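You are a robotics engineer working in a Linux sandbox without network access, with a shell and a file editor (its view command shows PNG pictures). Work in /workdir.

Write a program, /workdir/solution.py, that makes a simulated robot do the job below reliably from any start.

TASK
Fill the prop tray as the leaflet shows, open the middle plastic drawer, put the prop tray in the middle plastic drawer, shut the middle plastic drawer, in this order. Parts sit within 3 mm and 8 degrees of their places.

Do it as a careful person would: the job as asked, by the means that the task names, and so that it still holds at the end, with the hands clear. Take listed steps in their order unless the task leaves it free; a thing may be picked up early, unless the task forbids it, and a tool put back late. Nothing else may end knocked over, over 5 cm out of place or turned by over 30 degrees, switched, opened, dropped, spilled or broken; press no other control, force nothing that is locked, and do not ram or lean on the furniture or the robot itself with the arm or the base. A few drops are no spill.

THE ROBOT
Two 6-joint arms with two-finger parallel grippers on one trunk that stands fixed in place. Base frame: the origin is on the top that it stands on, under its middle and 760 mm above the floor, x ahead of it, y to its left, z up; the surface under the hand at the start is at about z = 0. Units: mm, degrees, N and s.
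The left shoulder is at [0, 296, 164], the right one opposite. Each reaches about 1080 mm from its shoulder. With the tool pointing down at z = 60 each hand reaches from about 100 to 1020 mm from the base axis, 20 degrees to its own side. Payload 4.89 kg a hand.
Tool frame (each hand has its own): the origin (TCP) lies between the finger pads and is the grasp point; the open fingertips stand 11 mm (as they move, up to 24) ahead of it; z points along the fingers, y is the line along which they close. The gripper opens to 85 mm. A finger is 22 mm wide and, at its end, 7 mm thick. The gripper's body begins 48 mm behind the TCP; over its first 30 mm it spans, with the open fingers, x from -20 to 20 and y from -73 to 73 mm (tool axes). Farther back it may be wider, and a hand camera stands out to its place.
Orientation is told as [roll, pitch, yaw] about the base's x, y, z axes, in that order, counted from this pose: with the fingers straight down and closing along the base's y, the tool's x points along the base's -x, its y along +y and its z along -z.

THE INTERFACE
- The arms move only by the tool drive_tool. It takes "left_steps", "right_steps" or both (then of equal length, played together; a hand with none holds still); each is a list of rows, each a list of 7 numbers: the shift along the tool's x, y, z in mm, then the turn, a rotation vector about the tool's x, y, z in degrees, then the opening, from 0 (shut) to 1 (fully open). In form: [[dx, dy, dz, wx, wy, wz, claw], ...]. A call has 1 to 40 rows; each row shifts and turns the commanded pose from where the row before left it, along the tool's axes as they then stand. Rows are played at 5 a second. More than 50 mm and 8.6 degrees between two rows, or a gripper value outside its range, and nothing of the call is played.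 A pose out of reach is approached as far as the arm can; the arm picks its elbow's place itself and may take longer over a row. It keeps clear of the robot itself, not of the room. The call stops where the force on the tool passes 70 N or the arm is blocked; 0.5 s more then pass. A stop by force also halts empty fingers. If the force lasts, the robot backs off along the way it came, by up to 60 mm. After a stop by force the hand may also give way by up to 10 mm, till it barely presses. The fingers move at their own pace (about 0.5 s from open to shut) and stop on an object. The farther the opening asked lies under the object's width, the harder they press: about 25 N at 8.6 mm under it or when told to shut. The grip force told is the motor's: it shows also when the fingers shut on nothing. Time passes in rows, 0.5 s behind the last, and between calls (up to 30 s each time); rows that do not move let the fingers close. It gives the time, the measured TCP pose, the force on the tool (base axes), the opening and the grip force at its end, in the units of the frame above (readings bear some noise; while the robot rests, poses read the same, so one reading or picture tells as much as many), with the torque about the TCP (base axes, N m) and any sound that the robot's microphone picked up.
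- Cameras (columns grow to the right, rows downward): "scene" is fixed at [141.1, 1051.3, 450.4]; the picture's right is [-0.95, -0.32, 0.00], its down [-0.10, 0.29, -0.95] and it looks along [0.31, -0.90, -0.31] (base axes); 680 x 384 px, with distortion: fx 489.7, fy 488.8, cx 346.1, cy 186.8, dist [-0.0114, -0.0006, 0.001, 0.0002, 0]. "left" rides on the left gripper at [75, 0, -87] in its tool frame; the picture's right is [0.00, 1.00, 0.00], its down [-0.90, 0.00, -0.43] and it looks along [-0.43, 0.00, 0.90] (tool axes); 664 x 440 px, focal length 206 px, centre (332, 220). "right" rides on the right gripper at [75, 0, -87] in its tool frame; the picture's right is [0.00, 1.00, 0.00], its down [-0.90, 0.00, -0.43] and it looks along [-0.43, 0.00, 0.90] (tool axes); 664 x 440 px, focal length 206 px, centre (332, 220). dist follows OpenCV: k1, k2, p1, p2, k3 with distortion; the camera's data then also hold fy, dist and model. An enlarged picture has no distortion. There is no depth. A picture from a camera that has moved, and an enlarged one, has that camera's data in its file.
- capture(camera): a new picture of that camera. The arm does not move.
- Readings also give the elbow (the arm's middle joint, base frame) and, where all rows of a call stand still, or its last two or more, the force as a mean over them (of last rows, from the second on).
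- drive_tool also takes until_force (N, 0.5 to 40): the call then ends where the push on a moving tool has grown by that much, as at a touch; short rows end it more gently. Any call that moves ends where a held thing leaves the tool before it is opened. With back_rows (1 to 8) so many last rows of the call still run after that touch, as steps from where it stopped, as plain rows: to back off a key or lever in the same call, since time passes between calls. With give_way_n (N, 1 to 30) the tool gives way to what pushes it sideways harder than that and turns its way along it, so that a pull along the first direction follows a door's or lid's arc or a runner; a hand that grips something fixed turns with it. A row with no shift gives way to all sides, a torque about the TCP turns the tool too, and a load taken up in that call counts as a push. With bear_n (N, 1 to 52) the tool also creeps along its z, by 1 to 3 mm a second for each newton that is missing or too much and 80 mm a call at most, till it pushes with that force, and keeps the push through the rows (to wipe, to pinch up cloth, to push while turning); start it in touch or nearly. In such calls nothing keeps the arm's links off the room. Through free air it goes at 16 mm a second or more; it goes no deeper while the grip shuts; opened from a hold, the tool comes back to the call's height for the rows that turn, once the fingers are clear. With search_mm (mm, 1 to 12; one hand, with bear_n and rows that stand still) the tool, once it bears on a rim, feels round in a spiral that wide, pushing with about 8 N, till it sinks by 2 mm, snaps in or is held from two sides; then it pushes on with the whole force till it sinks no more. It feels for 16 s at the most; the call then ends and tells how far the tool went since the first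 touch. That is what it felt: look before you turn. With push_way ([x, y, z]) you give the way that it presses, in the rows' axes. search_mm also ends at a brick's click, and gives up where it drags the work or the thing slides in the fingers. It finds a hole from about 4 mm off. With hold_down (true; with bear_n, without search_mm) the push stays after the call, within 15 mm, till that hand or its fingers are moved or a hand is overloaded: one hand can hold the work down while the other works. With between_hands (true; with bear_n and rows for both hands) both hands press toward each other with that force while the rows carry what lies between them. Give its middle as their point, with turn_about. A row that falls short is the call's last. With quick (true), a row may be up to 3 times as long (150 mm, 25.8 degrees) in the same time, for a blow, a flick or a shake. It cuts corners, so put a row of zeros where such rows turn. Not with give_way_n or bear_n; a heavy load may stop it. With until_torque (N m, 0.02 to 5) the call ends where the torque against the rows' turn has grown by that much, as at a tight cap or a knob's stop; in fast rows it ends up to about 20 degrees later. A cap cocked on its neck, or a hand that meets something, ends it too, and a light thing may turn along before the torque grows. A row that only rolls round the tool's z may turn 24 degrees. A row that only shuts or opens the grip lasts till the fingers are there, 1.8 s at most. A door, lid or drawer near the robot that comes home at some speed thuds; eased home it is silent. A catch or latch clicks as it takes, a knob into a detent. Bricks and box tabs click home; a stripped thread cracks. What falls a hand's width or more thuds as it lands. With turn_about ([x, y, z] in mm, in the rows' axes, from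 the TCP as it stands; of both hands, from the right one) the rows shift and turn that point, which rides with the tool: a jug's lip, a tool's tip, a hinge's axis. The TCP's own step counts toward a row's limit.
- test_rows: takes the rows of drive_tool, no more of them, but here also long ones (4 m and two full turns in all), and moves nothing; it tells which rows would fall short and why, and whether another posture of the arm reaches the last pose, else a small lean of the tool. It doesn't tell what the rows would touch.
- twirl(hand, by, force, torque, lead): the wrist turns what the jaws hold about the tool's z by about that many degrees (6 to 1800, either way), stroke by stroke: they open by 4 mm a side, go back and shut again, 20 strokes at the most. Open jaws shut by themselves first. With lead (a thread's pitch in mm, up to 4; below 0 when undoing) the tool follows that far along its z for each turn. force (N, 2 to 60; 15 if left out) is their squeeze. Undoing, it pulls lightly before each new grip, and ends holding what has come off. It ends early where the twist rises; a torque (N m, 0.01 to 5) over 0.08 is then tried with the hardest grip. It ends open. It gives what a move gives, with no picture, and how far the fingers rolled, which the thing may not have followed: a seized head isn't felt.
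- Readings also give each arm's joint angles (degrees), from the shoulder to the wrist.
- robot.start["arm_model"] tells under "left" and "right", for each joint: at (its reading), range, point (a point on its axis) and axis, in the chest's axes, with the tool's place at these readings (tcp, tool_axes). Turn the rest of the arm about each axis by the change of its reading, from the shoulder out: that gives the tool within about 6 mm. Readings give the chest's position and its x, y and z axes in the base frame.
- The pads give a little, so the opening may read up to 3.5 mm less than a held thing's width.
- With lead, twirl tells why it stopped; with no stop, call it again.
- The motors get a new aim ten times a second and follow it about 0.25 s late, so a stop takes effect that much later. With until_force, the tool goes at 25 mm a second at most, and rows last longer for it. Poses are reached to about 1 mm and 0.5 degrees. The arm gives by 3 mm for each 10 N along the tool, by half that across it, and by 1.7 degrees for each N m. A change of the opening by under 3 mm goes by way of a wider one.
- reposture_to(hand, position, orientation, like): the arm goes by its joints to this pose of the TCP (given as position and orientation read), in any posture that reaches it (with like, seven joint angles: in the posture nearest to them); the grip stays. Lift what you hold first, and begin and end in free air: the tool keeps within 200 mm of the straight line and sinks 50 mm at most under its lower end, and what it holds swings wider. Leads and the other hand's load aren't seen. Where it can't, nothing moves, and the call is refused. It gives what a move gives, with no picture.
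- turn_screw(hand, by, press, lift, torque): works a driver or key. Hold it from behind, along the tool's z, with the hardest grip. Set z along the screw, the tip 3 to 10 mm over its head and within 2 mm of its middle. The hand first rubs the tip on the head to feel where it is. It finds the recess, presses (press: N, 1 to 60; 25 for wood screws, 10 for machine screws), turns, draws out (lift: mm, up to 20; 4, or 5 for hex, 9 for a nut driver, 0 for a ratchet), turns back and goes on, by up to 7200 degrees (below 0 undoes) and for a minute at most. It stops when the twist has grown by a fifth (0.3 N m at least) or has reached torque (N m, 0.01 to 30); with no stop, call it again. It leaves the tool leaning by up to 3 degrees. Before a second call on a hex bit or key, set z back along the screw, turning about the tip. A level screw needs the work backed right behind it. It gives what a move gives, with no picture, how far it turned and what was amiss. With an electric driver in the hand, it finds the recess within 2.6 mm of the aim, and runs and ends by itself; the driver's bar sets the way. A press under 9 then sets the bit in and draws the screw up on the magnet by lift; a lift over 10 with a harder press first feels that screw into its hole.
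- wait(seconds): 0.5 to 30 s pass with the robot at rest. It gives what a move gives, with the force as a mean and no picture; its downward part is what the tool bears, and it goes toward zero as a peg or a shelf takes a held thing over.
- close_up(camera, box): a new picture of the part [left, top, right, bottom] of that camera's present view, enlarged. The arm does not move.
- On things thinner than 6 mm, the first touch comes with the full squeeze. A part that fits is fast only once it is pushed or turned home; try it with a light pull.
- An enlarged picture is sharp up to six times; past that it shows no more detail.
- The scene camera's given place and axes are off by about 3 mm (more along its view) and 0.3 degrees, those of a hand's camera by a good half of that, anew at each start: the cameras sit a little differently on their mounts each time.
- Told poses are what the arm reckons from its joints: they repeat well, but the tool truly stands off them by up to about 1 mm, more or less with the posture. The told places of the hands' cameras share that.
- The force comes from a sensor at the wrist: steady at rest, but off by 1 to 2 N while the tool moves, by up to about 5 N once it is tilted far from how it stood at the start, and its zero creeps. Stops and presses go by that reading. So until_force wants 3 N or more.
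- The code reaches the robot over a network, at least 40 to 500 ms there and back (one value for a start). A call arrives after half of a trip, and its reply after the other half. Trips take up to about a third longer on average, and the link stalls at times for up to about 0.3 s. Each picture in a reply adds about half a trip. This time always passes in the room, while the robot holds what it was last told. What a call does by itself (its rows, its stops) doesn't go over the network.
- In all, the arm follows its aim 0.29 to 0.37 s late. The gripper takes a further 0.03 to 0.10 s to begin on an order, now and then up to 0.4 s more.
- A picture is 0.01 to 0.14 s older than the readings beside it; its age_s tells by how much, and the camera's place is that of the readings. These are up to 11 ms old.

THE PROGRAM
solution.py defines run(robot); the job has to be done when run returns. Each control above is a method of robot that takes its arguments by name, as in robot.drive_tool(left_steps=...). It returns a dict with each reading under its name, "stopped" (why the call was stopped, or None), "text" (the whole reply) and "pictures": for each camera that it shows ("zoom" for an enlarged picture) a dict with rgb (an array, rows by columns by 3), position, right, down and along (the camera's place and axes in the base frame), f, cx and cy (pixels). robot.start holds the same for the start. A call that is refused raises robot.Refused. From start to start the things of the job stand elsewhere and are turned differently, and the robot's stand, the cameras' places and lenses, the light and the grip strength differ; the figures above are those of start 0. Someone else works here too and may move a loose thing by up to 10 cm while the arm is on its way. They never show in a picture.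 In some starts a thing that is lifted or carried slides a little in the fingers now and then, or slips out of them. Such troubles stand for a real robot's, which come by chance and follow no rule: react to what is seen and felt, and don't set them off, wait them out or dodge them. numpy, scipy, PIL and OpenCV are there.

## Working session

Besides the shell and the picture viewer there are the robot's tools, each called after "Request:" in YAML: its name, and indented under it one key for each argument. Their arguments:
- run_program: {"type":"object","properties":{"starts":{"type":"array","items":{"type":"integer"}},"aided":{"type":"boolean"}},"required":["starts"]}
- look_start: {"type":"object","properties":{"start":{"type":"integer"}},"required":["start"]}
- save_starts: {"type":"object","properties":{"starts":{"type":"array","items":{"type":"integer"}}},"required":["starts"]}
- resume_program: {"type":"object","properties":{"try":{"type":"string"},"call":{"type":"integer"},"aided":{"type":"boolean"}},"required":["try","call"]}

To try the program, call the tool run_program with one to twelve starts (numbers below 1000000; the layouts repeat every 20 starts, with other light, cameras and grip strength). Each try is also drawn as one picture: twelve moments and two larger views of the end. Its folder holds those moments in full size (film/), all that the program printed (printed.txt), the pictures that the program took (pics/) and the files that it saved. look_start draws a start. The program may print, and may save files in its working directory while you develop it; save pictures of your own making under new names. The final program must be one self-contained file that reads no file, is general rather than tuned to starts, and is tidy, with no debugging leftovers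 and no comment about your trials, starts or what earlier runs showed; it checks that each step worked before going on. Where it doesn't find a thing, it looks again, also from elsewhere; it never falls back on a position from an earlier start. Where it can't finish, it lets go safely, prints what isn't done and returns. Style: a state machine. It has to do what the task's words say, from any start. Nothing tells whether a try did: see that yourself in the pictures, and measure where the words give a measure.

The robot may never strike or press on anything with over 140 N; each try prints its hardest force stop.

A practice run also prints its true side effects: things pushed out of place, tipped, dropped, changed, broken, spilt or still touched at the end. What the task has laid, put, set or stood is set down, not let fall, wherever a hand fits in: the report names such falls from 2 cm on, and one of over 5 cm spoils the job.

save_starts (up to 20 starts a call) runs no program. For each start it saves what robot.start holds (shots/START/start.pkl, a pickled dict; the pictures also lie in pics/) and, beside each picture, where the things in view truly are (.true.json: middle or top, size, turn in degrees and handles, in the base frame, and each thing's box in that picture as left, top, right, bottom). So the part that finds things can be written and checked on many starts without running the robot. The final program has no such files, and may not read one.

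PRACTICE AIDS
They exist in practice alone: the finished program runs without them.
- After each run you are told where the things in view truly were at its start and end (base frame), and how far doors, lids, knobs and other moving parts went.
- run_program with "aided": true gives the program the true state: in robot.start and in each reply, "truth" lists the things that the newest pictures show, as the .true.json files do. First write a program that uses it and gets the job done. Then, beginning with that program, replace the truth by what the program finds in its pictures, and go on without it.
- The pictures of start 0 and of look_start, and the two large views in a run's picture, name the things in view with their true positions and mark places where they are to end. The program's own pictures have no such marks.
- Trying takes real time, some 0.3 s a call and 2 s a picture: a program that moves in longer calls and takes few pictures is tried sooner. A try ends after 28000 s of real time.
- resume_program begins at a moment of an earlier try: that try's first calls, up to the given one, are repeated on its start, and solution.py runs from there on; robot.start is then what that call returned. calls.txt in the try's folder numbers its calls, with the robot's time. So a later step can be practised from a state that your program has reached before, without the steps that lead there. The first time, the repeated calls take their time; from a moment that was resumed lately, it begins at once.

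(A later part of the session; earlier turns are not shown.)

```bash
cd /workdir && cat src/00_head.py src/10_shapes.py src/20_vision.py
```

```text
"""Fill the prop tray as the leaflet shows and put it away in the middle drawer.

Units are mm, degrees, N and s.  A pose is a 4 x 4 matrix in the robot's base frame.
"""
import itertools
from dataclasses import dataclass
from enum import Enum, auto

import cv2
import numpy as np
from scipy import ndimage
from scipy.spatial import ConvexHull
from scipy.spatial.transform import Rotation

HANDS = ("left", "right")
OTHER = {"left": "right", "right": "left"}
UP = np.array([0.0, 0.0, 1.0])


class Trouble(Exception):
    """A step did not work out."""


# ---------------------------------------------------------------- poses

def shift(x=0.0, y=0.0, z=0.0):
    pose = np.eye(4)
    pose[:3, 3] = x, y, z
    return pose


def turn(x=0.0, y=0.0, z=0.0):
    """The pose of a rotation vector."""
    pose = np.eye(4)
    pose[:3, :3] = cv2.Rodrigues(np.radians([x, y, z]))[0]
    return pose


def flat(x, y, yaw, z=0.0):
    return shift(x, y, z) @ turn(z=yaw)


def inverse(pose):
    return np.linalg.inv(pose)


def apply(pose, points):
    return np.asarray(points, float) @ pose[:3, :3].T + pose[:3, 3]


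def yaw_of(pose):
    return float(np.degrees(np.arctan2(pose[1, 0], pose[0, 0])))


def rotation_of(pose):
    return Rotation.from_matrix(pose[:3, :3]).as_rotvec(degrees=True)


def wrap(angle, period=360.0):
    return (angle + period / 2) % period - period / 2


def length(vector):
    return float(np.linalg.norm(vector))


def unit(vector):
    return np.asarray(vector, float) / max(length(vector), 1e-9)


def at_height(pose, z):
    return shift(z=z - pose[2, 3]) @ pose


def apart(first, second):
    return length(first[:3, 3] - second[:3, 3])


def askew(first, second):
    return length(rotation_of(inverse(first) @ second))


DOWN = turn(y=180)  # the tool with its fingers straight down, closing along y


# ---------------------------------------------------------------- the things of the job

def box(xs, ys, zs):
    return np.array(list(itertools.product(xs, ys, zs)), float)


def block(long, wide, high):
    return box((-long / 2, long / 2), (-wide / 2, wide / 2), (-high / 2, high / 2))


def lathe(*profile):
    """Points on a body turned about its x axis, from (x, radius) pairs."""
    angles = np.linspace(0, 2 * np.pi, 36, endpoint=False)
    return np.array([(x, r * np.cos(a), r * np.sin(a)) for x, r in profile for a in angles])


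def lying(pitch, *hulls):
    """A tapered body as it lies: its axis rises toward the thick end."""
    return tuple(apply(shift(20) @ turn(y=-pitch) @ shift(-20), hull) for hull in hulls)


def upright(*profile):
    """Points on a body turned about its z axis, from (z, radius) pairs."""
    return lathe(*profile)[:, [1, 2, 0]]


@dataclass(frozen=True, eq=False)
class Kind:
    """A kind of thing.  Its frame sits in its middle, with x along it and z up."""
    name: str
    size: tuple
    paint: str           # the colour class that shows it (see View.paint)
    hulls: tuple         # convex pieces that make up its outline
    period: float = 360  # it looks the same after a turn by this much about z
    grip_x: float = 0.0  # where along it the fingers take it
    grip_z: float = 0.0  # how high over its middle the fingertips end
    width: float = 0.0   # its width there

    @property
    def points(self):
        return np.vstack(self.hulls)


LONG = Kind("long divider", (123, 3, 20), "white", (block(123, 3, 20),), 180, 0, -4, 3)
SHORT = Kind("short divider", (77, 3, 20), "white", (block(77, 3, 20),), 180, 0, -4, 3)
PEPPER = Kind("pepper", (102, 45, 45), "red", lying(
    4.8, lathe((-50.5, 4), (-49.7, 9), (-48.3, 11.8), (-46.3, 13.7), (-41, 15.8), (-33, 17.2), (-17, 18.9),
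               (-2, 20.3), (14, 22.5), (21.5, 23.1), (29, 22.8), (37, 21), (39.5, 18.8), (41.5, 14))),
    360, 6, -3.5, 42.6)
EGGPLANT = Kind("eggplant", (91, 32, 31), "violet", lying(
    4.1, lathe((-38, 5), (-35, 7.5), (-28, 10.2), (-14, 12.2), (0, 13.7), (21, 15.5), (28, 15.4), (35, 14.4),
               (38.2, 13.8), (40.7, 12.1), (42.7, 9.8), (44.2, 5.8), (45.2, 1)),
    lathe((-45.3, 2.5), (-44, 3.8), (-38, 5))),
    360, 16, -2.5, 31.3)
CARROT = Kind("carrot", (114, 40, 40), "carrot", lying(
    12.7, lathe((-59.3, 0.6), (-58.3, 2.2), (-56.8, 3.2), (-54.8, 4.1), (-28, 11), (-9, 15.6), (0, 17.7),
                (9, 19.2), (19, 20), (24, 19.1), (28, 17.8), (32, 14), (34, 10)),
    lathe((34, 6), (40, 7), (50, 10.2), (54, 9.5), (57, 5))),
    360, 16, -3, 40)
LEMON = Kind("lemon", (70, 51, 51), "yellow", (
    lathe((-31, 7.8), (-28.5, 12), (-25.5, 15.8), (-20.5, 19.8), (-15.5, 22.5), (-10, 24.1), (-5, 25),
          (0, 25.3), (5, 25), (10, 24.1), (15.5, 22.5), (20.5, 19.8), (25.5, 15.6), (28.5, 11.7), (31, 7.8)),
    lathe((-35, 1), (-34.3, 3.8), (-33, 5.8), (-31, 7.8), (31, 7.8), (33, 5.8), (34.3, 3.8), (35, 1))),
    180, 0, -5, 51)
BAR = Kind("wooden bar", (62, 32, 15), "blue", (
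    np.vstack([block(61.8, 31.8, 10), block(60.3, 30.3, 13.4), block(57, 27, 15)]),), 180, 0, 2.5, 32)
POD = Kind("coffee pod", (46, 46, 44), "lid", (upright((22, 22.6)),), 1, 0, 0, 45)
DIVIDERS = (LONG, SHORT)

TRAY_FLOOR, TRAY_RIM = 4.0, 22.0
TRAY_BODY = (box((-106, 106), (-88, 88), (0, TRAY_RIM)),)  # its frame lies in its underside
TAB_BODY = box((19, 27), (-26, 26), (TRAY_RIM, 56))        # the tray is carried by it
RACK_BODY = (box((-69, 69), (-63.5, 63.5), (0, 12)),)
LEAFLET_SHEET = (np.vstack([box((0,), (-212, 212), (0,)), box((153,), (-212, 212), (259,))]),)
LEAFLET_STAND = np.vstack([*LEAFLET_SHEET, box((190,), (-212, 212), (0,))])
CABINET_SHELL = np.array([  # its frame lies on the table under the handles, and x is the way that drawers shut
    (min(x + back, 329), side * max(y - inset, 0), z)
    for x, y in ((16.1, 0), (17.5, 62), (21.8, 124.5), (25.5, 133.2), (34, 137), (317, 137), (329, 124.5))
    for z, back, inset in ((28.6, -1.7, 3.2), (281.8, 0, 0), (287.7, 3.2, 3.2)) for side in (-1, 1)])
LOW_HANDLE, HANDLE, TOP_HANDLE = (np.array([
    (21 - (26 - inset) * np.cos(a), (54 - inset) * np.sin(a), top - drop)
    for a in np.radians(range(-90, 91, 10)) for inset, drop in ((0, 10), (3, 0))]) for top in (105, 186, 267))
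CABINET_BODY = (CABINET_SHELL, LOW_HANDLE, HANDLE, TOP_HANDLE)
DRAWER_RIM = np.array([(x, side * y, 184) for x, y in ((17.9, 108.4), (21.3, 116.3), (29.2, 119.7), (260, 119.7))
                       for side in (-1, 1)])

FULL_GAP = 85.0


def tip_reach(gap):
    """How far the fingertips stand ahead of the TCP: they swing forward as they close."""
    return np.sqrt(57.5 ** 2 - (gap / 2 - 5.5) ** 2) - 33


def finger_pads(gap):
    """The two pads in the tool's frame: plates with rounded tips."""
    tip, corner = tip_reach(gap), 4.7
    edge = [(10.9, tip - 37.5)] + [(10.9 - corner * (1 - np.cos(a)), tip - corner * (1 - np.sin(a)))
                                   for a in np.radians([0, 22.5, 45, 67.5, 90])]
    pad = np.array([(way * x, y, z) for x, z in edge for way in (-1, 1) for y in (gap / 2, gap / 2 + 6.5)])
    return pad, pad * (1, -1, 1)


# ---------------------------------------------------------------- pictures

MOUNT = shift(75, 0, -87.5) @ turn(y=-25.5) @ turn(z=90)  # a hand camera in its tool's frame
LENS_F, LENS_CENTRE = 206.0, np.array([332.0, 220.0])


def between(values, low, high):
    return (values > low) & (values < high)


class View:
    """A picture from a hand camera; `mount` is where that camera truly sits on the tool."""

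    def __init__(self, picture, mount=MOUNT, gap=FULL_GAP):
        told = shift(*picture["position"])
        told[:3, :3] = np.column_stack([picture["right"], picture["down"], picture["along"]])
        self.tool = told @ inverse(MOUNT)
        self.pose = self.tool @ mount
        self.f = picture["f"]
        self.centre = np.array([picture["cx"], picture["cy"]]) - 0.5
        self.rgb = cv2.GaussianBlur(np.asarray(picture["rgb"], np.float32) / 255, (0, 0), 0.8)
        self.shape = self.rgb.shape[:2]
        self.tint = self.rgb - 0.9 * self.rgb.mean(axis=2, keepdims=True)
        red, _, blue = cv2.split(self.rgb)
        self.shades = {"redness": np.log(red + 0.08), "blueness": np.log(blue + 0.08), "coolness": 2 * (blue - red)}
        self.open = ~self._gripper_mask(gap)
        self._paints = self._classify()

    def project(self, points):
        local = apply(inverse(self.pose), points)
        return self.centre + self.f * local[..., :2] / np.maximum(local[..., 2:], 1.0)

    def lift(self, pixels, z):
        """Where the rays of these pixels meet the level z."""
        slopes = (np.asarray(pixels, float) - self.centre) / self.f
        rays = slopes @ self.pose[:3, :2].T + self.pose[:3, 2]
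        return self.pose[:3, 3] + rays * (z - self.pose[2, 3]) / np.minimum(rays[..., 2:], -1e-3)

    def sample(self, image, pixels):
        """Values of an image at an (n, m, 2) or (n, 2) array of pixels; zero outside it."""
        grid = np.asarray(pixels, np.float32)
        if grid.ndim == 2:
            return ndimage.map_coordinates(np.asarray(image, np.float32), grid.T[::-1], order=1)
        return cv2.remap(np.asarray(image, np.float32), grid, None, cv2.INTER_LINEAR)

    def cover(self, hulls, pose=np.eye(4), grow=0):
        """The pixels that these convex pieces cover."""
        mask = np.zeros(self.shape, np.uint8)
        for hull in hulls:
            corners = np.clip(self.project(apply(pose, hull)), -2e4, 2e4)
            polygon = cv2.convexHull(np.round(corners).astype(np.int32))
            cv2.fillConvexPoly(mask, polygon, 1)
            if grow:
                cv2.polylines(mask, [polygon], True, 1, 2 * int(grow) + 1)
        return mask > 0

    def paint(self, name):
        return self._paints[name]

    def _gripper_mask(self, gap):
        tip, half = tip_reach(gap), gap / 2
        back = np.vstack([box((-8, 8), (half, half + 13), (tip - 7,)), box((-12, 12), (half, half + 16), (tip - 38,))])
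        links = np.vstack([box((-20, 20), (half, half + 34), (tip - 39,)), box((-20, 20), (8, 75), (-70,))])
        pieces = [*finger_pads(gap), back, links, back * (1, -1, 1), links * (1, -1, 1),
                  box((-20, 25), (-40, 40), (-54, -70))]
        return self.cover(pieces, self.tool, 2 + self.f / 150)

    def _classify(self):
        """Colour classes, judged against the table top nearby, since light and cameras differ."""
        hue, sat, val = cv2.split(cv2.cvtColor(self.rgb, cv2.COLOR_RGB2HSV))
        hue = wrap(hue - 140) + 140
        plain = between(hue, 28.5, 40) & between(sat, 0.5, 0.86) & (val > 0.25) & self.open
        d_hue, d_sat, d_val = (hue - self._local_mean(hue, plain, 33.5), sat - self._local_mean(sat, plain, 0.68),
                               val / self._local_mean(val, plain, 0.67))
        d_hue = np.where((val > 0.97) & (d_hue > 0), np.maximum(d_hue - 4, 0), d_hue)
        green = between(hue, 62, 175) & (sat > 0.3) & (val > 0.06)
        orange = between(d_hue, -20, -4.5) & (sat > 0.76) & (d_val > 0.4)
        table = between(d_hue, -6.5, 6) & (d_sat > -0.2) & (d_val > 0.25) & ~orange
        return {
            "table": table,
            "thing": ~table,
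            "carrot": orange | green,
            "red": between(hue, -18, 13) & (sat > 0.55) & (d_val > 0.25),
            "yellow": between(d_hue, 5, 28) & (sat > 0.8) & (d_val > 0.45),
            "lid": between(d_hue, 2.5, 70) & between(sat, 0.25, 0.8) & ((d_val > 1.06) | between(d_hue, 7, 35)),
            "blue": between(hue, 195, 224) & (sat > 0.55) & (d_val > 0.12),
            "violet": between(hue, 226, 300) & (sat > 0.3) & (val > 0.04),
            "slate": (d_val < 0.92) & ((sat < 0.36) | (between(hue, 160, 226) & (sat < 0.55))),
            "pale": (d_sat < -0.14) & (d_val > 0.5),
            "white": (sat < 0.3) & (d_val > 0.62),
            "finger": (sat * d_val < 0.42) & (d_val < 0.75),
        }

    def _local_mean(self, channel, where, usual):
        def spread(image):
            return cv2.GaussianBlur(cv2.resize(image, (83, 55), interpolation=cv2.INTER_AREA), (0, 0), self.f / 50)
        weight = where.astype(np.float32)
        typical = np.median(channel[where]) if where.sum() > 500 else usual
        mean = (spread(channel * weight) + 0.02 * typical) / (spread(weight) + 0.02)
        return cv2.resize(mean.astype(np.float32), self.shape[::-1])


# ---------------------------------------------------------------- fitting outlines

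@dataclass
class Fit:
    pose: np.ndarray
    support: float  # the share of the visible outline that lies on an edge in the pictures
    seen: float     # the share of the outline that is visible


def outline(view, hulls, pose, spacing=2.0):
    """Points on the outline of convex pieces, with the outward normals in the picture."""
    polygons, found = [], []
    for hull in hulls:
        points = apply(pose, hull)
        pixels = view.project(points)
        order = cv2.convexHull(pixels.astype(np.float32), returnPoints=False).ravel()
        points, pixels = points[order], pixels[order]
        sides = np.roll(pixels, -1, axis=0) - pixels
        spans = np.linalg.norm(sides, axis=1) + 1e-9
        normals = sides[:, ::-1] * (1, -1) / spans[:, None]
        ends = np.cumsum(spans)
        step = max(spacing * view.f / length(points.mean(0) - view.pose[:3, 3]), 1.5, ends[-1] / 600)
        marks = np.arange(step / 2, ends[-1], step)
        side = np.searchsorted(ends, marks)
        share = 1 - (ends[side] - marks) / spans[side]
        found.append((points[side] + share[:, None] * (np.roll(points, -1, axis=0) - points)[side], normals[side]))
        polygons.append((normals, np.sum(normals * pixels, axis=1)))
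    kept = []
    for index, (points, normals) in enumerate(found):
        beside = view.project(points) + 0.3 * normals
        free = np.ones(len(points), bool)
        for walls, offsets in polygons[:index] + polygons[index + 1:]:
            free &= (beside @ walls.T - offsets).max(axis=1, initial=-1) > 0
        kept.append((points[free], normals[free]))
    return np.vstack([k[0] for k in kept]), np.vstack([k[1] for k in kept])


def peak_of(curves):
    """Where each row has its highest point, finer than a sample."""
    rows = np.arange(len(curves))
    best = 1 + np.argmax(curves[:, 1:-1], axis=1)
    before, at, after = (curves[rows, best + k] for k in (-1, 0, 1))
    return best + np.clip(0.5 * (after - before) / np.maximum(2 * at - before - after, 1e-9), -0.5, 0.5)


def find_edges(view, paint, pixels, normals, reach):
    """How far along each normal the paint ends, in pixels, and whether it does so within reach."""
    steps = np.arange(-np.ceil(reach) - 5, np.ceil(reach) + 5.1, 0.5)
    lines = pixels[:, None] + steps[:, None] * normals[:, None]
    rows = np.arange(len(pixels))
    nearness = np.clip(1 - 0.4 * (steps / reach) ** 2, 0, None) * (np.abs(steps) < reach + 1)
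    if paint in view.shades:
        fall = -ndimage.gaussian_filter1d(view.sample(view.shades[paint], lines), 1.2, axis=1, order=1)
        return steps[0] + peak_of(fall * nearness) / 2, (fall * nearness).max(axis=1) > 0.008
    fall = -ndimage.gaussian_filter1d(view.sample(view.paint(paint), lines), 4, axis=1, order=1, mode="nearest")
    rough = np.argmax(fall * nearness, axis=1)
    change = np.linalg.norm(ndimage.gaussian_filter1d(view.sample(view.tint, lines), 1.2, axis=1, order=1), axis=2)
    window = np.exp(-((steps - steps[rough][:, None]) / 3.5) ** 4)
    return steps[0] + peak_of(change * window) / 2, fall[rows, rough] > 0.05


ON_TABLE = (30, 30, 0, 0, 0, 30)  # how far a pose may be off: along, then about its own x, y and z


def fit_outline(views, hulls, paint, start, slack=ON_TABLE, reach=8.0, hidden=(), within=0.8, above=-np.inf):
    """Move a shape from its start pose until its outline lies on the edges in the views.

    Left out are the parts that the `hidden` hulls cover and those lower than `above` in the shape's frame.
    """
    scale = np.array(slack, float) * (1, 1, 1, *np.radians([1, 1, 1]))
    usable = [view.open & ~view.cover(hidden, grow=2) for view in views]
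    pose, total, support, seen = start, np.zeros(6), 0.0, 0.0
    for span in np.geomspace(reach, 1.5 * within, 5).repeat(2):
        slopes, misses, weights, good, visible, count = [], [], [], 0, 0, 0
        for view, mask in zip(views, usable):
            points, normals = outline(view, hulls, pose)
            pixels = view.project(points)
            count += len(points)
            keep = np.minimum(view.sample(mask, pixels - 4 * normals), view.sample(mask, pixels + 4 * normals)) > 0.99
            keep &= apply(inverse(pose), points)[:, 2] > above
            if not keep.any():
                continue
            points, normals, pixels = points[keep], normals[keep], pixels[keep]
            local = apply(inverse(view.pose), points)
            grain = np.maximum(local[:, 2], 20) / view.f
            offsets, found = find_edges(view, paint, pixels, normals, max(span / np.median(grain), 2.5))
            found &= view.sample(mask, pixels + (offsets[:, None] + 2) * normals) > 0.99
            outward = np.column_stack([normals, -np.sum(normals * local[:, :2], axis=1) / (grain * view.f)])
            outward = outward @ view.pose[:3, :3].T @ pose[:3, :3]
            miss = offsets * grain
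            slopes.append(np.hstack([outward, np.cross(apply(inverse(pose), points), outward)]) * scale)
            misses.append(miss)
            weights.append(found / (1 + (miss / np.maximum(span / 3, 0.7 * grain)) ** 2) ** 2 / (0.3 + grain ** 2))
            good += np.sum(found & (np.abs(miss) < np.maximum(within, 1.2 * grain)))
            visible += len(points)
        if visible < 8:
            return Fit(pose, 0.0, 0.0)
        slopes, misses, weights = np.vstack(slopes), np.hstack(misses), np.hstack(weights)
        step = np.linalg.solve((slopes.T * weights) @ slopes + np.eye(6), (slopes.T * weights) @ misses - total)
        total += step
        pose = pose @ shift(*(step * scale)[:3]) @ turn(*np.degrees(step * scale)[3:])
        support, seen = good / visible, visible / count
    return Fit(pose, float(support), float(seen))


FINGER_BOX = [202, 190, 462, 362]  # the part of a hand camera's view that shows the open fingers


def fit_mount(picture):
    """Where a camera truly sits on its tool, from a picture of the open fingers."""
    view = View(picture)
    backs = [box((-8, 16), (side * 49, side * 70), (-2, -30)) for side in (-1, 1)]
    view.open = ~view.cover(backs, view.tool)
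    view.open[int(view.project(apply(view.tool, (0, 0, -18)))[1]):] = False
    fit = fit_outline([view], finger_pads(FULL_GAP), "finger", view.tool, (3, 3, 3, 0, 0, 0.3), 5, within=0.3)
    return Fit(inverse(fit.pose) @ view.pose, fit.support, fit.seen)
```

```bash
cd /workdir && cat src/25_find.py src/30_arm.py src/40_rig.py
```

```text
# ---------------------------------------------------------------- finding things

CELL = 5.0
GRID = np.stack(np.meshgrid(np.arange(40, 1100, CELL), np.arange(-900, 900, CELL), [0.0], indexing="ij"), -1)[:, :, 0]


def chart(views, paint, z):
    """A map from above: where the point at height z shows the paint in every view that sees it."""
    shown, seen = np.ones(GRID.shape[:2], np.float32), np.zeros(GRID.shape[:2], bool)
    for view in views:
        pixels = view.project(GRID + z * UP)
        visible = view.sample(view.open, pixels) > 0.99
        shown = np.where(visible, np.minimum(shown, view.sample(view.paint(paint), pixels)), shown)
        seen |= visible
    return np.where(seen, shown, np.float32(0.5))


def frame(xs, ys, z, count=5):
    """Points round a level rectangle."""
    return np.vstack([box(np.linspace(*xs, count), ys, (z,)), box(xs, np.linspace(*ys, count)[1:-1], (z,))])


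def scan(views, paint, inside, outside, yaws):
    """Poses that put the inside points on the paint and the outside points off it, the likeliest first."""
    probes = [(point, 1 / len(inside)) for point in inside] + [(point, -1 / len(outside)) for point in outside]
    rim, (rows, columns) = 90, GRID.shape[:2]
    charts = {z: np.pad(chart(views, paint, z), rim) for z in {point[2] for point, _ in probes}}
    found = []
    for yaw in yaws:
        score, spin = np.zeros((rows, columns), np.float32), turn(z=yaw)
        for point, weight in probes:
            i, j = np.round(apply(spin, point)[:2] / CELL).astype(int) + rim
            score += weight * charts[point[2]][i:i + rows, j:j + columns]
        best = np.unravel_index(score.argmax(), score.shape)
        found.append((score[best], flat(*GRID[best][:2], yaw)))
    return [pose for score, pose in sorted(found, key=lambda item: -item[0]) if score > 0.3]


def best_fit(views, hulls, paint, starts, least, **options):
    """The pose that fits best from any of the starts, or None if its support is under `least`."""
    fits = [fit_outline(views, hulls, paint, start, **options) for start in starts]
    fits = [fit for fit in fits if fit.support >= least and fit.seen > 0.12]
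    return max(fits, key=lambda fit: fit.support).pose if fits else None


def find_cabinet(views):
    inside = box((35, 120), (-122, -60, 0, 60, 122), (40, 160, 270))
    outside = np.vstack([box((-5,), np.linspace(-120, 120, 7), (30,)), box((20,), (-150, 150), (30, 160, 270)),
                         box((70, 120), (-155, 155), (30, 270))])
    starts = scan(views, "white", inside, outside, range(-110, 111, 5))[:3]
    return best_fit(views, CABINET_BODY, "white", starts, 0.35, reach=25)


def find_leaflet(views):
    inside = np.vstack([box((z * 153 / 259,), np.linspace(-200, 200, 7), (z,)) for z in (10, 110, 245)])
    outside = np.vstack([box((z * 153 / 259,), (-235, 235), (z,)) for z in (10, 110, 245)]
                        + [box((-20,), np.linspace(-200, 200, 5), (10, 110))])
    starts = scan(views, "white", inside, outside, range(-90, 91, 5))[:3]
    return best_fit(views, LEAFLET_SHEET, "white", starts, 0.3, reach=25, within=3)


def find_rack(views):
    inside = box(np.linspace(-56, 56, 5), np.linspace(-56, 56, 6), (12,))
    starts = scan(views, "pale", inside, frame((-82, 82), (-78, 78), 12), range(0, 180, 6))[:4]
    return best_fit(views, RACK_BODY, "pale", starts, 0.4, reach=12)


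def spine_contrast(views, tray):
    """How plainly the tray's off-centre spine shows where this pose has it."""
    strip = apply(tray, box(np.arange(13, 34), (-75, -65, -55, -45, 45, 55, 65, 75), (22,))).reshape(21, 8, 3)
    total = 0.0
    for view in views:
        pixels = view.project(strip)
        if view.sample(view.open, pixels).min() > 0.99:
            total += np.median(view.sample(view.shades["blueness"], pixels), axis=1).std()
    return total


def fit_tray(views, start, hidden=(), slack=ON_TABLE):
    """Fit the tray's rim; the foot of its wall is lost in shadow."""
    return fit_outline(views, TRAY_BODY, "coolness", start, slack, 12, hidden, above=TRAY_RIM - 1)


def find_tray(views, known=None):
    """The tray on the table.  Its outline is the same after a half turn: the spine or the known pose decides."""
    starts = scan(views, "thing", frame((-98, 98), (-80, 80), 15, 7), frame((-122, 122), (-104, 104), 15),
                  range(0, 180, 6))[:3]
    tray = best_fit(views, TRAY_BODY, "slate", starts, 0.5, reach=15)
    if tray is None:
        return None
    both = (tray, tray @ turn(z=180))
    if known is None:
        whole = [view for view in views if view.sample(view.open, view.project(apply(tray, TRAY_BODY[0]))).min() > 0.99]
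        return max(both, key=lambda pose: spine_contrast(whole or views, pose))
    return max(both, key=lambda pose: pose[:3, 0] @ known[:3, 0])


def fit_toy(views, kind, start, slack=ON_TABLE, reach=8.0, hidden=()):
    """Fit a toy's outline, all but its foot, which is lost in shadow."""
    if kind is POD:
        slack = (*slack[:5], 0)
    return fit_outline(views, kind.hulls, kind.paint, start, slack, reach, hidden, 1.2, 4 - kind.size[2] / 2)


def overlap(view, kind, pose, patch, hidden):
    """How well a pose explains a patch of paint, from 0 to 1; the blurred edge does not count."""
    cover = view.cover(kind.hulls, pose) & view.open & ~hidden
    core, halo = ndimage.binary_erosion(cover, iterations=2), ndimage.binary_dilation(cover)
    return (core & patch).sum() / max(core.sum(), 1) * (halo & patch).sum() / patch.sum()


def find_toys(views, kind, screens):
    """The poses of the toys of a kind that lie on the table; `screens` are hulls that hide or mimic them."""
    found, height = [], kind.size[2] / 2
    for view in views:
        hidden = view.cover(screens, grow=1)
        paint = ndimage.binary_fill_holes(ndimage.binary_closing(view.paint(kind.paint))) & view.open & ~hidden
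        _, labels, stats, _ = cv2.connectedComponentsWithStats(paint.astype(np.uint8))
        for label in np.flatnonzero(stats[1:, cv2.CC_STAT_AREA] >= 20) + 1:
            patch = labels == label
            spots = view.lift(np.argwhere(patch)[:, ::-1], height + kind.points[:, 2].mean())[:, :2]
            middle, area = spots.mean(axis=0), cv2.contourArea(cv2.convexHull(spots.astype(np.float32)))
            if not 0.25 < area / (kind.size[0] * kind.size[1]) < 2.5 or length(middle) > 1100:
                continue
            axis = np.linalg.eigh(np.cov(spots.T))[1][:, 1]
            for extra in {360: (0, 180), 180: (0, 60, 120), 1: (0,)}[kind.period]:
                start = flat(*middle, np.degrees(np.arctan2(axis[1], axis[0])) + extra, height)
                fit = fit_toy([view], kind, start, reach=14, hidden=screens)
                merit = fit.support * overlap(view, kind, fit.pose, patch, hidden)
                if merit > 0.5:
                    steepness = (view.pose[2, 3] - height) / apart(view.pose, fit.pose)
                    found.append((merit * steepness * min(fit.seen, 0.5), fit.pose))
    poses = []
    for _, pose in sorted(found, key=lambda item: -item[0]):
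        if all(apart(pose, other) > 35 for other in poses):
            poses.append(pose)
    return poses


def top_face(kind):
    return (kind.points[kind.points[:, 2] > 0],)


def fit_divider(views, kind, start, slack=(3, 3, 0, 0, 0, 2), reach=4.0, hidden=()):
    """Fit the bright top face of a divider that stands on edge."""
    lines = apply(start, box(np.linspace(-0.4, 0.4, 15) * kind.size[0], np.arange(-24, 25) * reach / 12, (10,)))
    profile = sum(np.median(view.sample(view.shades["blueness"], view.project(lines.reshape(15, -1, 3))), axis=0) for view in views)
    ridge = -ndimage.gaussian_filter1d(profile, 15 / reach, order=2)[12:-12]
    start = start @ shift(y=(ridge.argmax() - 12) * reach / 12)
    return fit_outline(views, top_face(kind), "blueness", start, slack, reach, hidden, 0.6)


def find_dividers(view, rack):
    """The kinds and poses of the dividers that stand in the rack."""
    found = []
    for y in (-45, 0, 45):
        for kind in (LONG, SHORT):
            fit = fit_divider([view], kind, rack @ shift(0, y, 22), reach=6)
            if fit.support > 0.8 and fit.seen > 0.7:
                found.append((kind, fit.pose))
                break
    return found


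# ---------------------------------------------------------------- the arms and what they keep clear of

def cross(a, b):
    return np.array([a[1] * b[2] - a[2] * b[1], a[2] * b[0] - a[0] * b[2], a[0] * b[1] - a[1] * b[0]])


def balls(points, radius):
    """Rows of x, y, z and radius."""
    return np.column_stack([points, np.broadcast_to(radius, len(points))])


def moved(pose, spheres):
    return balls(apply(pose, spheres[:, :3]), spheres[:, 3])


def hand_balls(gap):
    """The gripper with its camera, in the tool's frame."""
    half, tip, knuckle = gap / 2, tip_reach(gap), -68 - gap / 4
    finger = [(7, half + 3.5, tip - 4, 4), (4, half + 6.5, tip - 13, 7), (4, half + 6.5, tip - 27, 7),
              (8, half + 8, tip - 47, 12), (6, half + 22, tip - 50, 10),
              (5, half / 2 + 41, (tip - 50 + knuckle) / 2, 11), (3, 54 + gap / 12, knuckle, 13)]
    body = [(0, -18, -78, 27), (0, 18, -78, 27), (0, 0, -118, 41), (0, 0, -150, 41), (0, 0, -182, 42),
            (0, 0, -214, 42), (82, 0, -101, 24), (52, 0, -116, 14), (-42, 0, -96, 20), (-42, 0, -116, 20)]
    return np.array([(a * x, b * y, z, r) for x, y, z, r in finger for a in (-1, 1) for b in (-1, 1)] + body)


class Arm:
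    """One arm, worked out as a right arm (the left one is its mirror image)."""

    def __init__(self, model, chest):
        points = np.array(model["point"]) + chest
        across = np.array(model["axis"][1])
        self.base = points[0]
        self.mirror = np.array([1.0, -np.sign(self.base[1]), 1.0])
        sideways = (points - self.base) @ across
        planar = points - np.outer(sideways, across)
        self.shoulder_side, self.elbow_side, self.wrist_side = np.abs(sideways[[1, 3, 5]])
        self.upper, self.fore = length(planar[3] - planar[1]), length(planar[4] - planar[3])
        to_tcp = np.array(model["tcp"]) + chest - points[5]
        self.wrist, self.tool = abs(to_tcp @ model["axis"][5]), abs(to_tcp @ model["axis"][6])
        self.limits = np.delete(np.array(model["range"], float), 2, axis=0) + (2, -2)
        self.limits[2, 0], self.limits[4] = 10, (20, 145)  # short of stretching out and of folding the wrist up

    def posture(self, pose):
        """The arm as balls with its tool at this pose, and the least travel left in a joint; None if out of reach."""
        x, z = pose[:3, 0] * self.mirror, pose[:3, 2] * self.mirror
        hub = (pose[:3, 3] - self.base) * self.mirror - self.tool * z
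        radius = np.hypot(hub[0], hub[1])
        if radius < self.wrist_side + 30:
            return None
        pan = np.arctan2(hub[1], hub[0]) - np.arcsin(self.wrist_side / radius)
        out, side = np.array([np.cos(pan), np.sin(pan), 0.0]), np.array([-np.sin(pan), np.cos(pan), 0.0])
        link = unit(cross(z, side))
        wrist = hub - self.wrist * link
        r, h = wrist @ out, wrist[2]
        cosine = (r * r + h * h - self.upper ** 2 - self.fore ** 2) / (2 * self.upper * self.fore)
        if abs(cosine) > 1:
            return None
        bend = np.arccos(cosine)
        lean = np.arctan2(r, h) - np.arctan2(self.fore * np.sin(bend), self.upper + self.fore * cosine)
        joints = np.degrees([pan, lean, bend, lean + bend + np.arctan2(link[2], link @ out),
                             np.arccos(z @ side), np.arctan2(cross(link, -x) @ z, link @ -x)])
        travel = min((joints - self.limits[:, 0]).min(), (self.limits[:, 1] - joints).min())
        elbow = self.upper * (np.sin(lean) * out + np.cos(lean) * UP)
        knee = r * out + h * UP + self.elbow_side * side
        chain = np.vstack([
            balls([hub, hub - 22 * z, (hub + wrist) / 2, wrist - 20 * link, (wrist + knee) / 2, knee - 20 * side], 50),
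            balls(np.linspace(knee, elbow + self.elbow_side * side, 8), (46, 46, 46, 46, 46, 46, 52, 70)),
            balls(np.linspace(elbow, 0 * UP, 6) + self.shoulder_side * side, (78, 58, 58, 58, 58, 78)),
            balls([0 * UP, -100 * UP], 78)])
        return balls(chain[:, :3] * self.mirror + self.base, chain[:, 3]), travel


def spacing(first, second):
    """The least room between two sets of balls."""
    return (np.linalg.norm(first[:, None, :3] - second[:, :3], axis=2) - first[:, 3:] - second[:, 3]).min()


class Solid:
    """A convex obstacle."""
    FACETS = np.array([unit(v) for v in itertools.product(range(-2, 3), repeat=3) if 2 in np.abs(v)])

    def __init__(self, points, pose=np.eye(4)):
        self.normals = np.vstack([self.FACETS, ConvexHull(points).equations[:, :3]]) @ pose[:3, :3].T
        self.offsets = (apply(pose, points) @ self.normals.T).max(axis=0)

    def spacing(self, spheres):
        return ((spheres[:, :3] @ self.normals.T - self.offsets).max(axis=1) - spheres[:, 3]).min()


CAMERA_POSTS = {"post": box((50, 225), (-780, -600), (0, 530)),  # they stand by the robot's trunk
                "mast": box((-200, 15), (-25, 25), (0, 900)),
                "foot": np.vstack([box((-200, 68), (-28, 28), (0, 86)), box((-35, 35), (-50, 50), (0, 48))])}
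CLUTTER_TOP = 68.0  # nothing loose on the table is higher
NO_LOAD = np.zeros((0, 4))


def lean_and_twist(pose):
    """A tool's pose as a turn about the upright, followed by a lean (a rotation vector)."""
    axis = cross(-UP, pose[:3, 2])
    lean = unit(axis) * np.degrees(np.arctan2(length(axis), -pose[2, 2]))
    return lean, yaw_of(turn(*-lean) @ pose @ DOWN)


def shares(rows, ease=0):
    """How much of a way is done after each row; easing in and out takes so many rows more."""
    count = int(max(np.ceil(rows), 1)) + ease
    paces = np.minimum(np.minimum(np.arange(count) + 1, count - np.arange(count)), ease + 1)
    return np.cumsum(paces) / paces.sum()


def blend(start, goal, share):
    return shift(*(goal - start)[:3, 3] * share) @ start @ turn(*rotation_of(inverse(start) @ goal) * share)


def straight(start, goal, step=30.0, angle=7.0):
    """Poses from start (left out) to goal."""
    return [blend(start, goal, share) for share in shares(max(apart(start, goal) / step, askew(start, goal) / angle))]


def swing(start, goal, centre, long_way):
    """Poses that lead round a centre from start (left out) to goal, easing in and out."""
    ends = []
    for pose in (start, goal):
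        x, y, _ = pose[:3, 3] - centre
        lean, twist = lean_and_twist(pose)
        ends.append(np.array([np.hypot(x, y), np.arctan2(y, x), pose[2, 3], twist, *lean]))
    change = ends[1] - ends[0]
    change[3] = wrap(change[3]) - long_way * np.copysign(360, wrap(change[3]))
    far = length(change[:3] * (1, max(ends[0][0], ends[1][0]), 1))
    poses = []
    for share in shares(max(far / 40, (abs(change[3]) + length(change[4:])) / 8), 1):
        radius, bearing, z, twist, *lean = ends[0] + share * change
        poses.append(shift(centre[0] + radius * np.cos(bearing), centre[1] + radius * np.sin(bearing), z)
                     @ turn(*lean) @ turn(z=twist) @ DOWN)
    return poses


class Room:
    """Tells where one hand may be, with its fingers as they stand and what it holds, and finds it a way."""

    def __init__(self, arm, other_arm, solids, gap=FULL_GAP, load=NO_LOAD):
        self.arm, self.other_arm, self.solids = arm, other_arm, list(solids)
        self.hand = np.vstack([hand_balls(gap), load])

    def lowest(self, pose):
        return (self.hand[:, :3] @ pose[2, :3] - self.hand[:, 3]).min() + pose[2, 3]

    def raised(self, pose, floor):
        return shift(z=max(0.0, floor - self.lowest(pose))) @ pose

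    def clearance(self, pose):
        """The least room round hand and arm; the arm is asked for more, since it is known less well."""
        posture = self.arm.posture(pose)
        if posture is None:
            return -np.inf
        (arm, travel), hand = posture, moved(pose, self.hand)
        body = np.vstack([hand, arm + (0, 0, 0, 5)])
        return min(3 * travel, spacing(body, self.other_arm) - 20, spacing(hand, arm[6:]), spacing(arm[:6], arm[14:]),
                   (arm[:6, 2] - arm[:6, 3]).min() - CLUTTER_TOP, *(solid.spacing(body) for solid in self.solids))

    def allows(self, poses, margin=8.0, floor=-np.inf):
        return all(self.lowest(pose) >= floor and self.clearance(pose) >= margin for pose in poses)

    def route(self, start, goal, floor=CLUTTER_TOP):
        """Poses that lead up, over and down from start to goal, as low as there is room; None if there are none."""
        if self.clearance(goal) < 0:
            return None
        tightest = min(self.clearance(start), self.clearance(goal), 24.0)
        margin = max(min(tightest / 2, tightest - 2), -15.0)
        twists = [lean_and_twist(pose)[1] for pose in (start, goal)]
        detours = [[]] + [[flat(x, np.copysign(y, self.arm.base[1]), twist) @ DOWN for twist in twists]
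                          for x, y in ((360, 170), (420, 0))]
        for stops, extra in itertools.product(detours, (6, 60, 140, 240, 330)):
            corners = [self.raised(pose, floor + extra) for pose in (start, *stops, goal)]
            path, descent = straight(start, corners[0]), straight(corners[-1], goal)
            if not self.allows(path + descent, margin):
                continue
            for a, b in zip(corners, corners[1:]):
                legs = (swing(a, b, self.arm.base, long_way) for long_way in (False, True))
                leg = next((leg for leg in legs if self.allows(leg, margin, floor)), None)
                if leg is None:
                    break
                path += leg
            else:
                return path + descent
        return None


# ---------------------------------------------------------------- driving the robot

class Rig:
    """The robot, with its latest readings."""

    def __init__(self, robot):
        self.robot, self.reading = robot, robot.start
        self.arms = {hand: Arm(robot.start["arm_model"][hand], robot.start["chest position"]) for hand in HANDS}
        self.mount = dict.fromkeys(HANDS, Fit(MOUNT, 0.4, 0.0))
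        self.aim = {hand: self.pose(hand) for hand in HANDS}  # the commanded pose, as far as it can be reckoned
        self.doubt = dict.fromkeys(HANDS, 1.0)                # the variance of its position
        self.opening = dict.fromkeys(HANDS, FULL_GAP)

    def pose(self, hand):
        pose = shift(*self.reading[hand + "_position"])
        pose[:3, :3] = Rotation.from_euler("xyz", self.reading[hand + "_orientation"], degrees=True).as_matrix()
        return pose @ DOWN

    def gap(self, hand):
        return float(np.clip(self.reading[hand + "_finger_gap"], 0, FULL_GAP))

    def force(self, hand):
        return np.array(self.reading[hand + "_contact_force"])

    def follow(self, hand, poses, **options):
        """Play a path.  Returns why it was stopped, or None."""
        steps = [inverse(a) @ b for a, b in zip([self.aim[hand]] + poses, poses)]
        rows = [[*map(float, step[:3, 3]), *map(float, rotation_of(step)), self.opening[hand] / FULL_GAP]
                for step in steps]
        for first in range(0, len(rows), 40):
            self.reading = self.robot.drive_tool(**{hand + "_steps": rows[first:first + 40]}, **options)
            if self.reading["stopped"]:
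                break
        self._reckon(hand, poses[-1])
        return self.reading["stopped"]

    def _reckon(self, hand, goal):
        """The joints stick and slip round the commanded pose: making up for all of that would only double it."""
        pose = self.pose(hand)
        print("     off", np.round([*(pose - goal)[:3, 3], *rotation_of(pose @ inverse(goal))], 1))
        if self.reading["stopped"] or apart(pose, goal) > 6:
            self.aim[hand], self.doubt[hand] = pose, 0.05
            return
        doubt = self.doubt[hand] + 0.005 + (0.002 * apart(self.aim[hand], goal)) ** 2
        share = doubt / (doubt + 0.12)
        self.aim[hand], self.doubt[hand] = blend(goal, pose, 0.15), doubt * (1 - share)
        self.aim[hand][:3, 3] = blend(goal, pose, share)[:3, 3]

    def move(self, hand, goal, step=15.0, **options):
        return self.follow(hand, straight(self.aim[hand], goal, step, min(step, 7.0)), **options)

    def glide(self, hand, poses, step=10.0, **options):
        """Play a path slowly, easing to a halt at its corners and wherever a call has to end."""
        path = [self.aim[hand]] + poses
        legs = [np.hstack([(b - a)[:3, 3], 4 * rotation_of(b @ inverse(a))]) / step for a, b in zip(path, poses)]
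        marks = np.cumsum([0] + [length(leg) for leg in legs])
        corners = (mark for mark, a, b in zip(marks[1:], legs, legs[1:]) if unit(a) @ unit(b) < 0.8)
        halts = [0, *(mark for mark in corners if 0.5 < mark < marks[-1] - 0.5), marks[-1]]
        for begin, end in zip(halts, halts[1:]):
            cuts = np.linspace(begin, end, int((end - begin) / 36) + 2)
            for a, b in zip(cuts, cuts[1:]):
                places = np.interp(a + (b - a) * shares(b - a, 3), marks, np.arange(len(path)) * (1 - 1e-9))
                if self.follow(hand, [blend(path[int(at)], path[int(at) + 1], at % 1) for at in places], **options):
                    return self.reading["stopped"]
        return None

    def rest(self, hand, rows=2):
        self.follow(hand, [self.aim[hand]] * rows)

    def grip(self, hand, gap):
        self.opening[hand] = float(np.clip(gap, 0, FULL_GAP))
        self.rest(hand)

    def look(self, hand, points=None):
        """A view from a hand's camera, enlarged to the given points if there are any."""
        if self.opening[hand] == FULL_GAP and self.mount[hand].support < 0.7:
            self._calibrate(hand)
        if points is not None:
            local = apply(inverse(self.pose(hand) @ MOUNT), points)
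            pixels = np.clip(LENS_CENTRE + LENS_F * local[:, :2] / np.maximum(local[:, 2:], 1), 0, 2 * LENS_CENTRE)
            share = max(((np.ptp(pixels, axis=0) / 2 + 6) / LENS_CENTRE).max(), 1 / 5)
            if share < 0.9:
                half = LENS_CENTRE * share
                middle = np.clip((pixels.min(axis=0) + pixels.max(axis=0)) / 2, half, 2 * LENS_CENTRE - half)
                part = [int(round(v)) for v in (*(middle - half), *(middle + half))]
                return self._view(hand, self.robot.close_up(camera=hand, box=part)["pictures"]["zoom"])
        return self._view(hand, self.robot.capture(camera=hand)["pictures"][hand])

    def _calibrate(self, hand):
        """Learn where the camera sits, unless the open fingers were made out better before another background."""
        fit = fit_mount(self.robot.close_up(camera=hand, box=FINGER_BOX)["pictures"]["zoom"])
        print("   mount", hand, np.round([*(fit.pose - MOUNT)[:3, 3], fit.support], 2))
        best = max(fit, self.mount[hand], key=lambda fit: fit.support)
        self.mount[hand] = Fit(best.pose, best.support + 0.02, best.seen)

    def _view(self, hand, picture):
        return View(picture, self.mount[hand].pose, self.gap(hand))
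```

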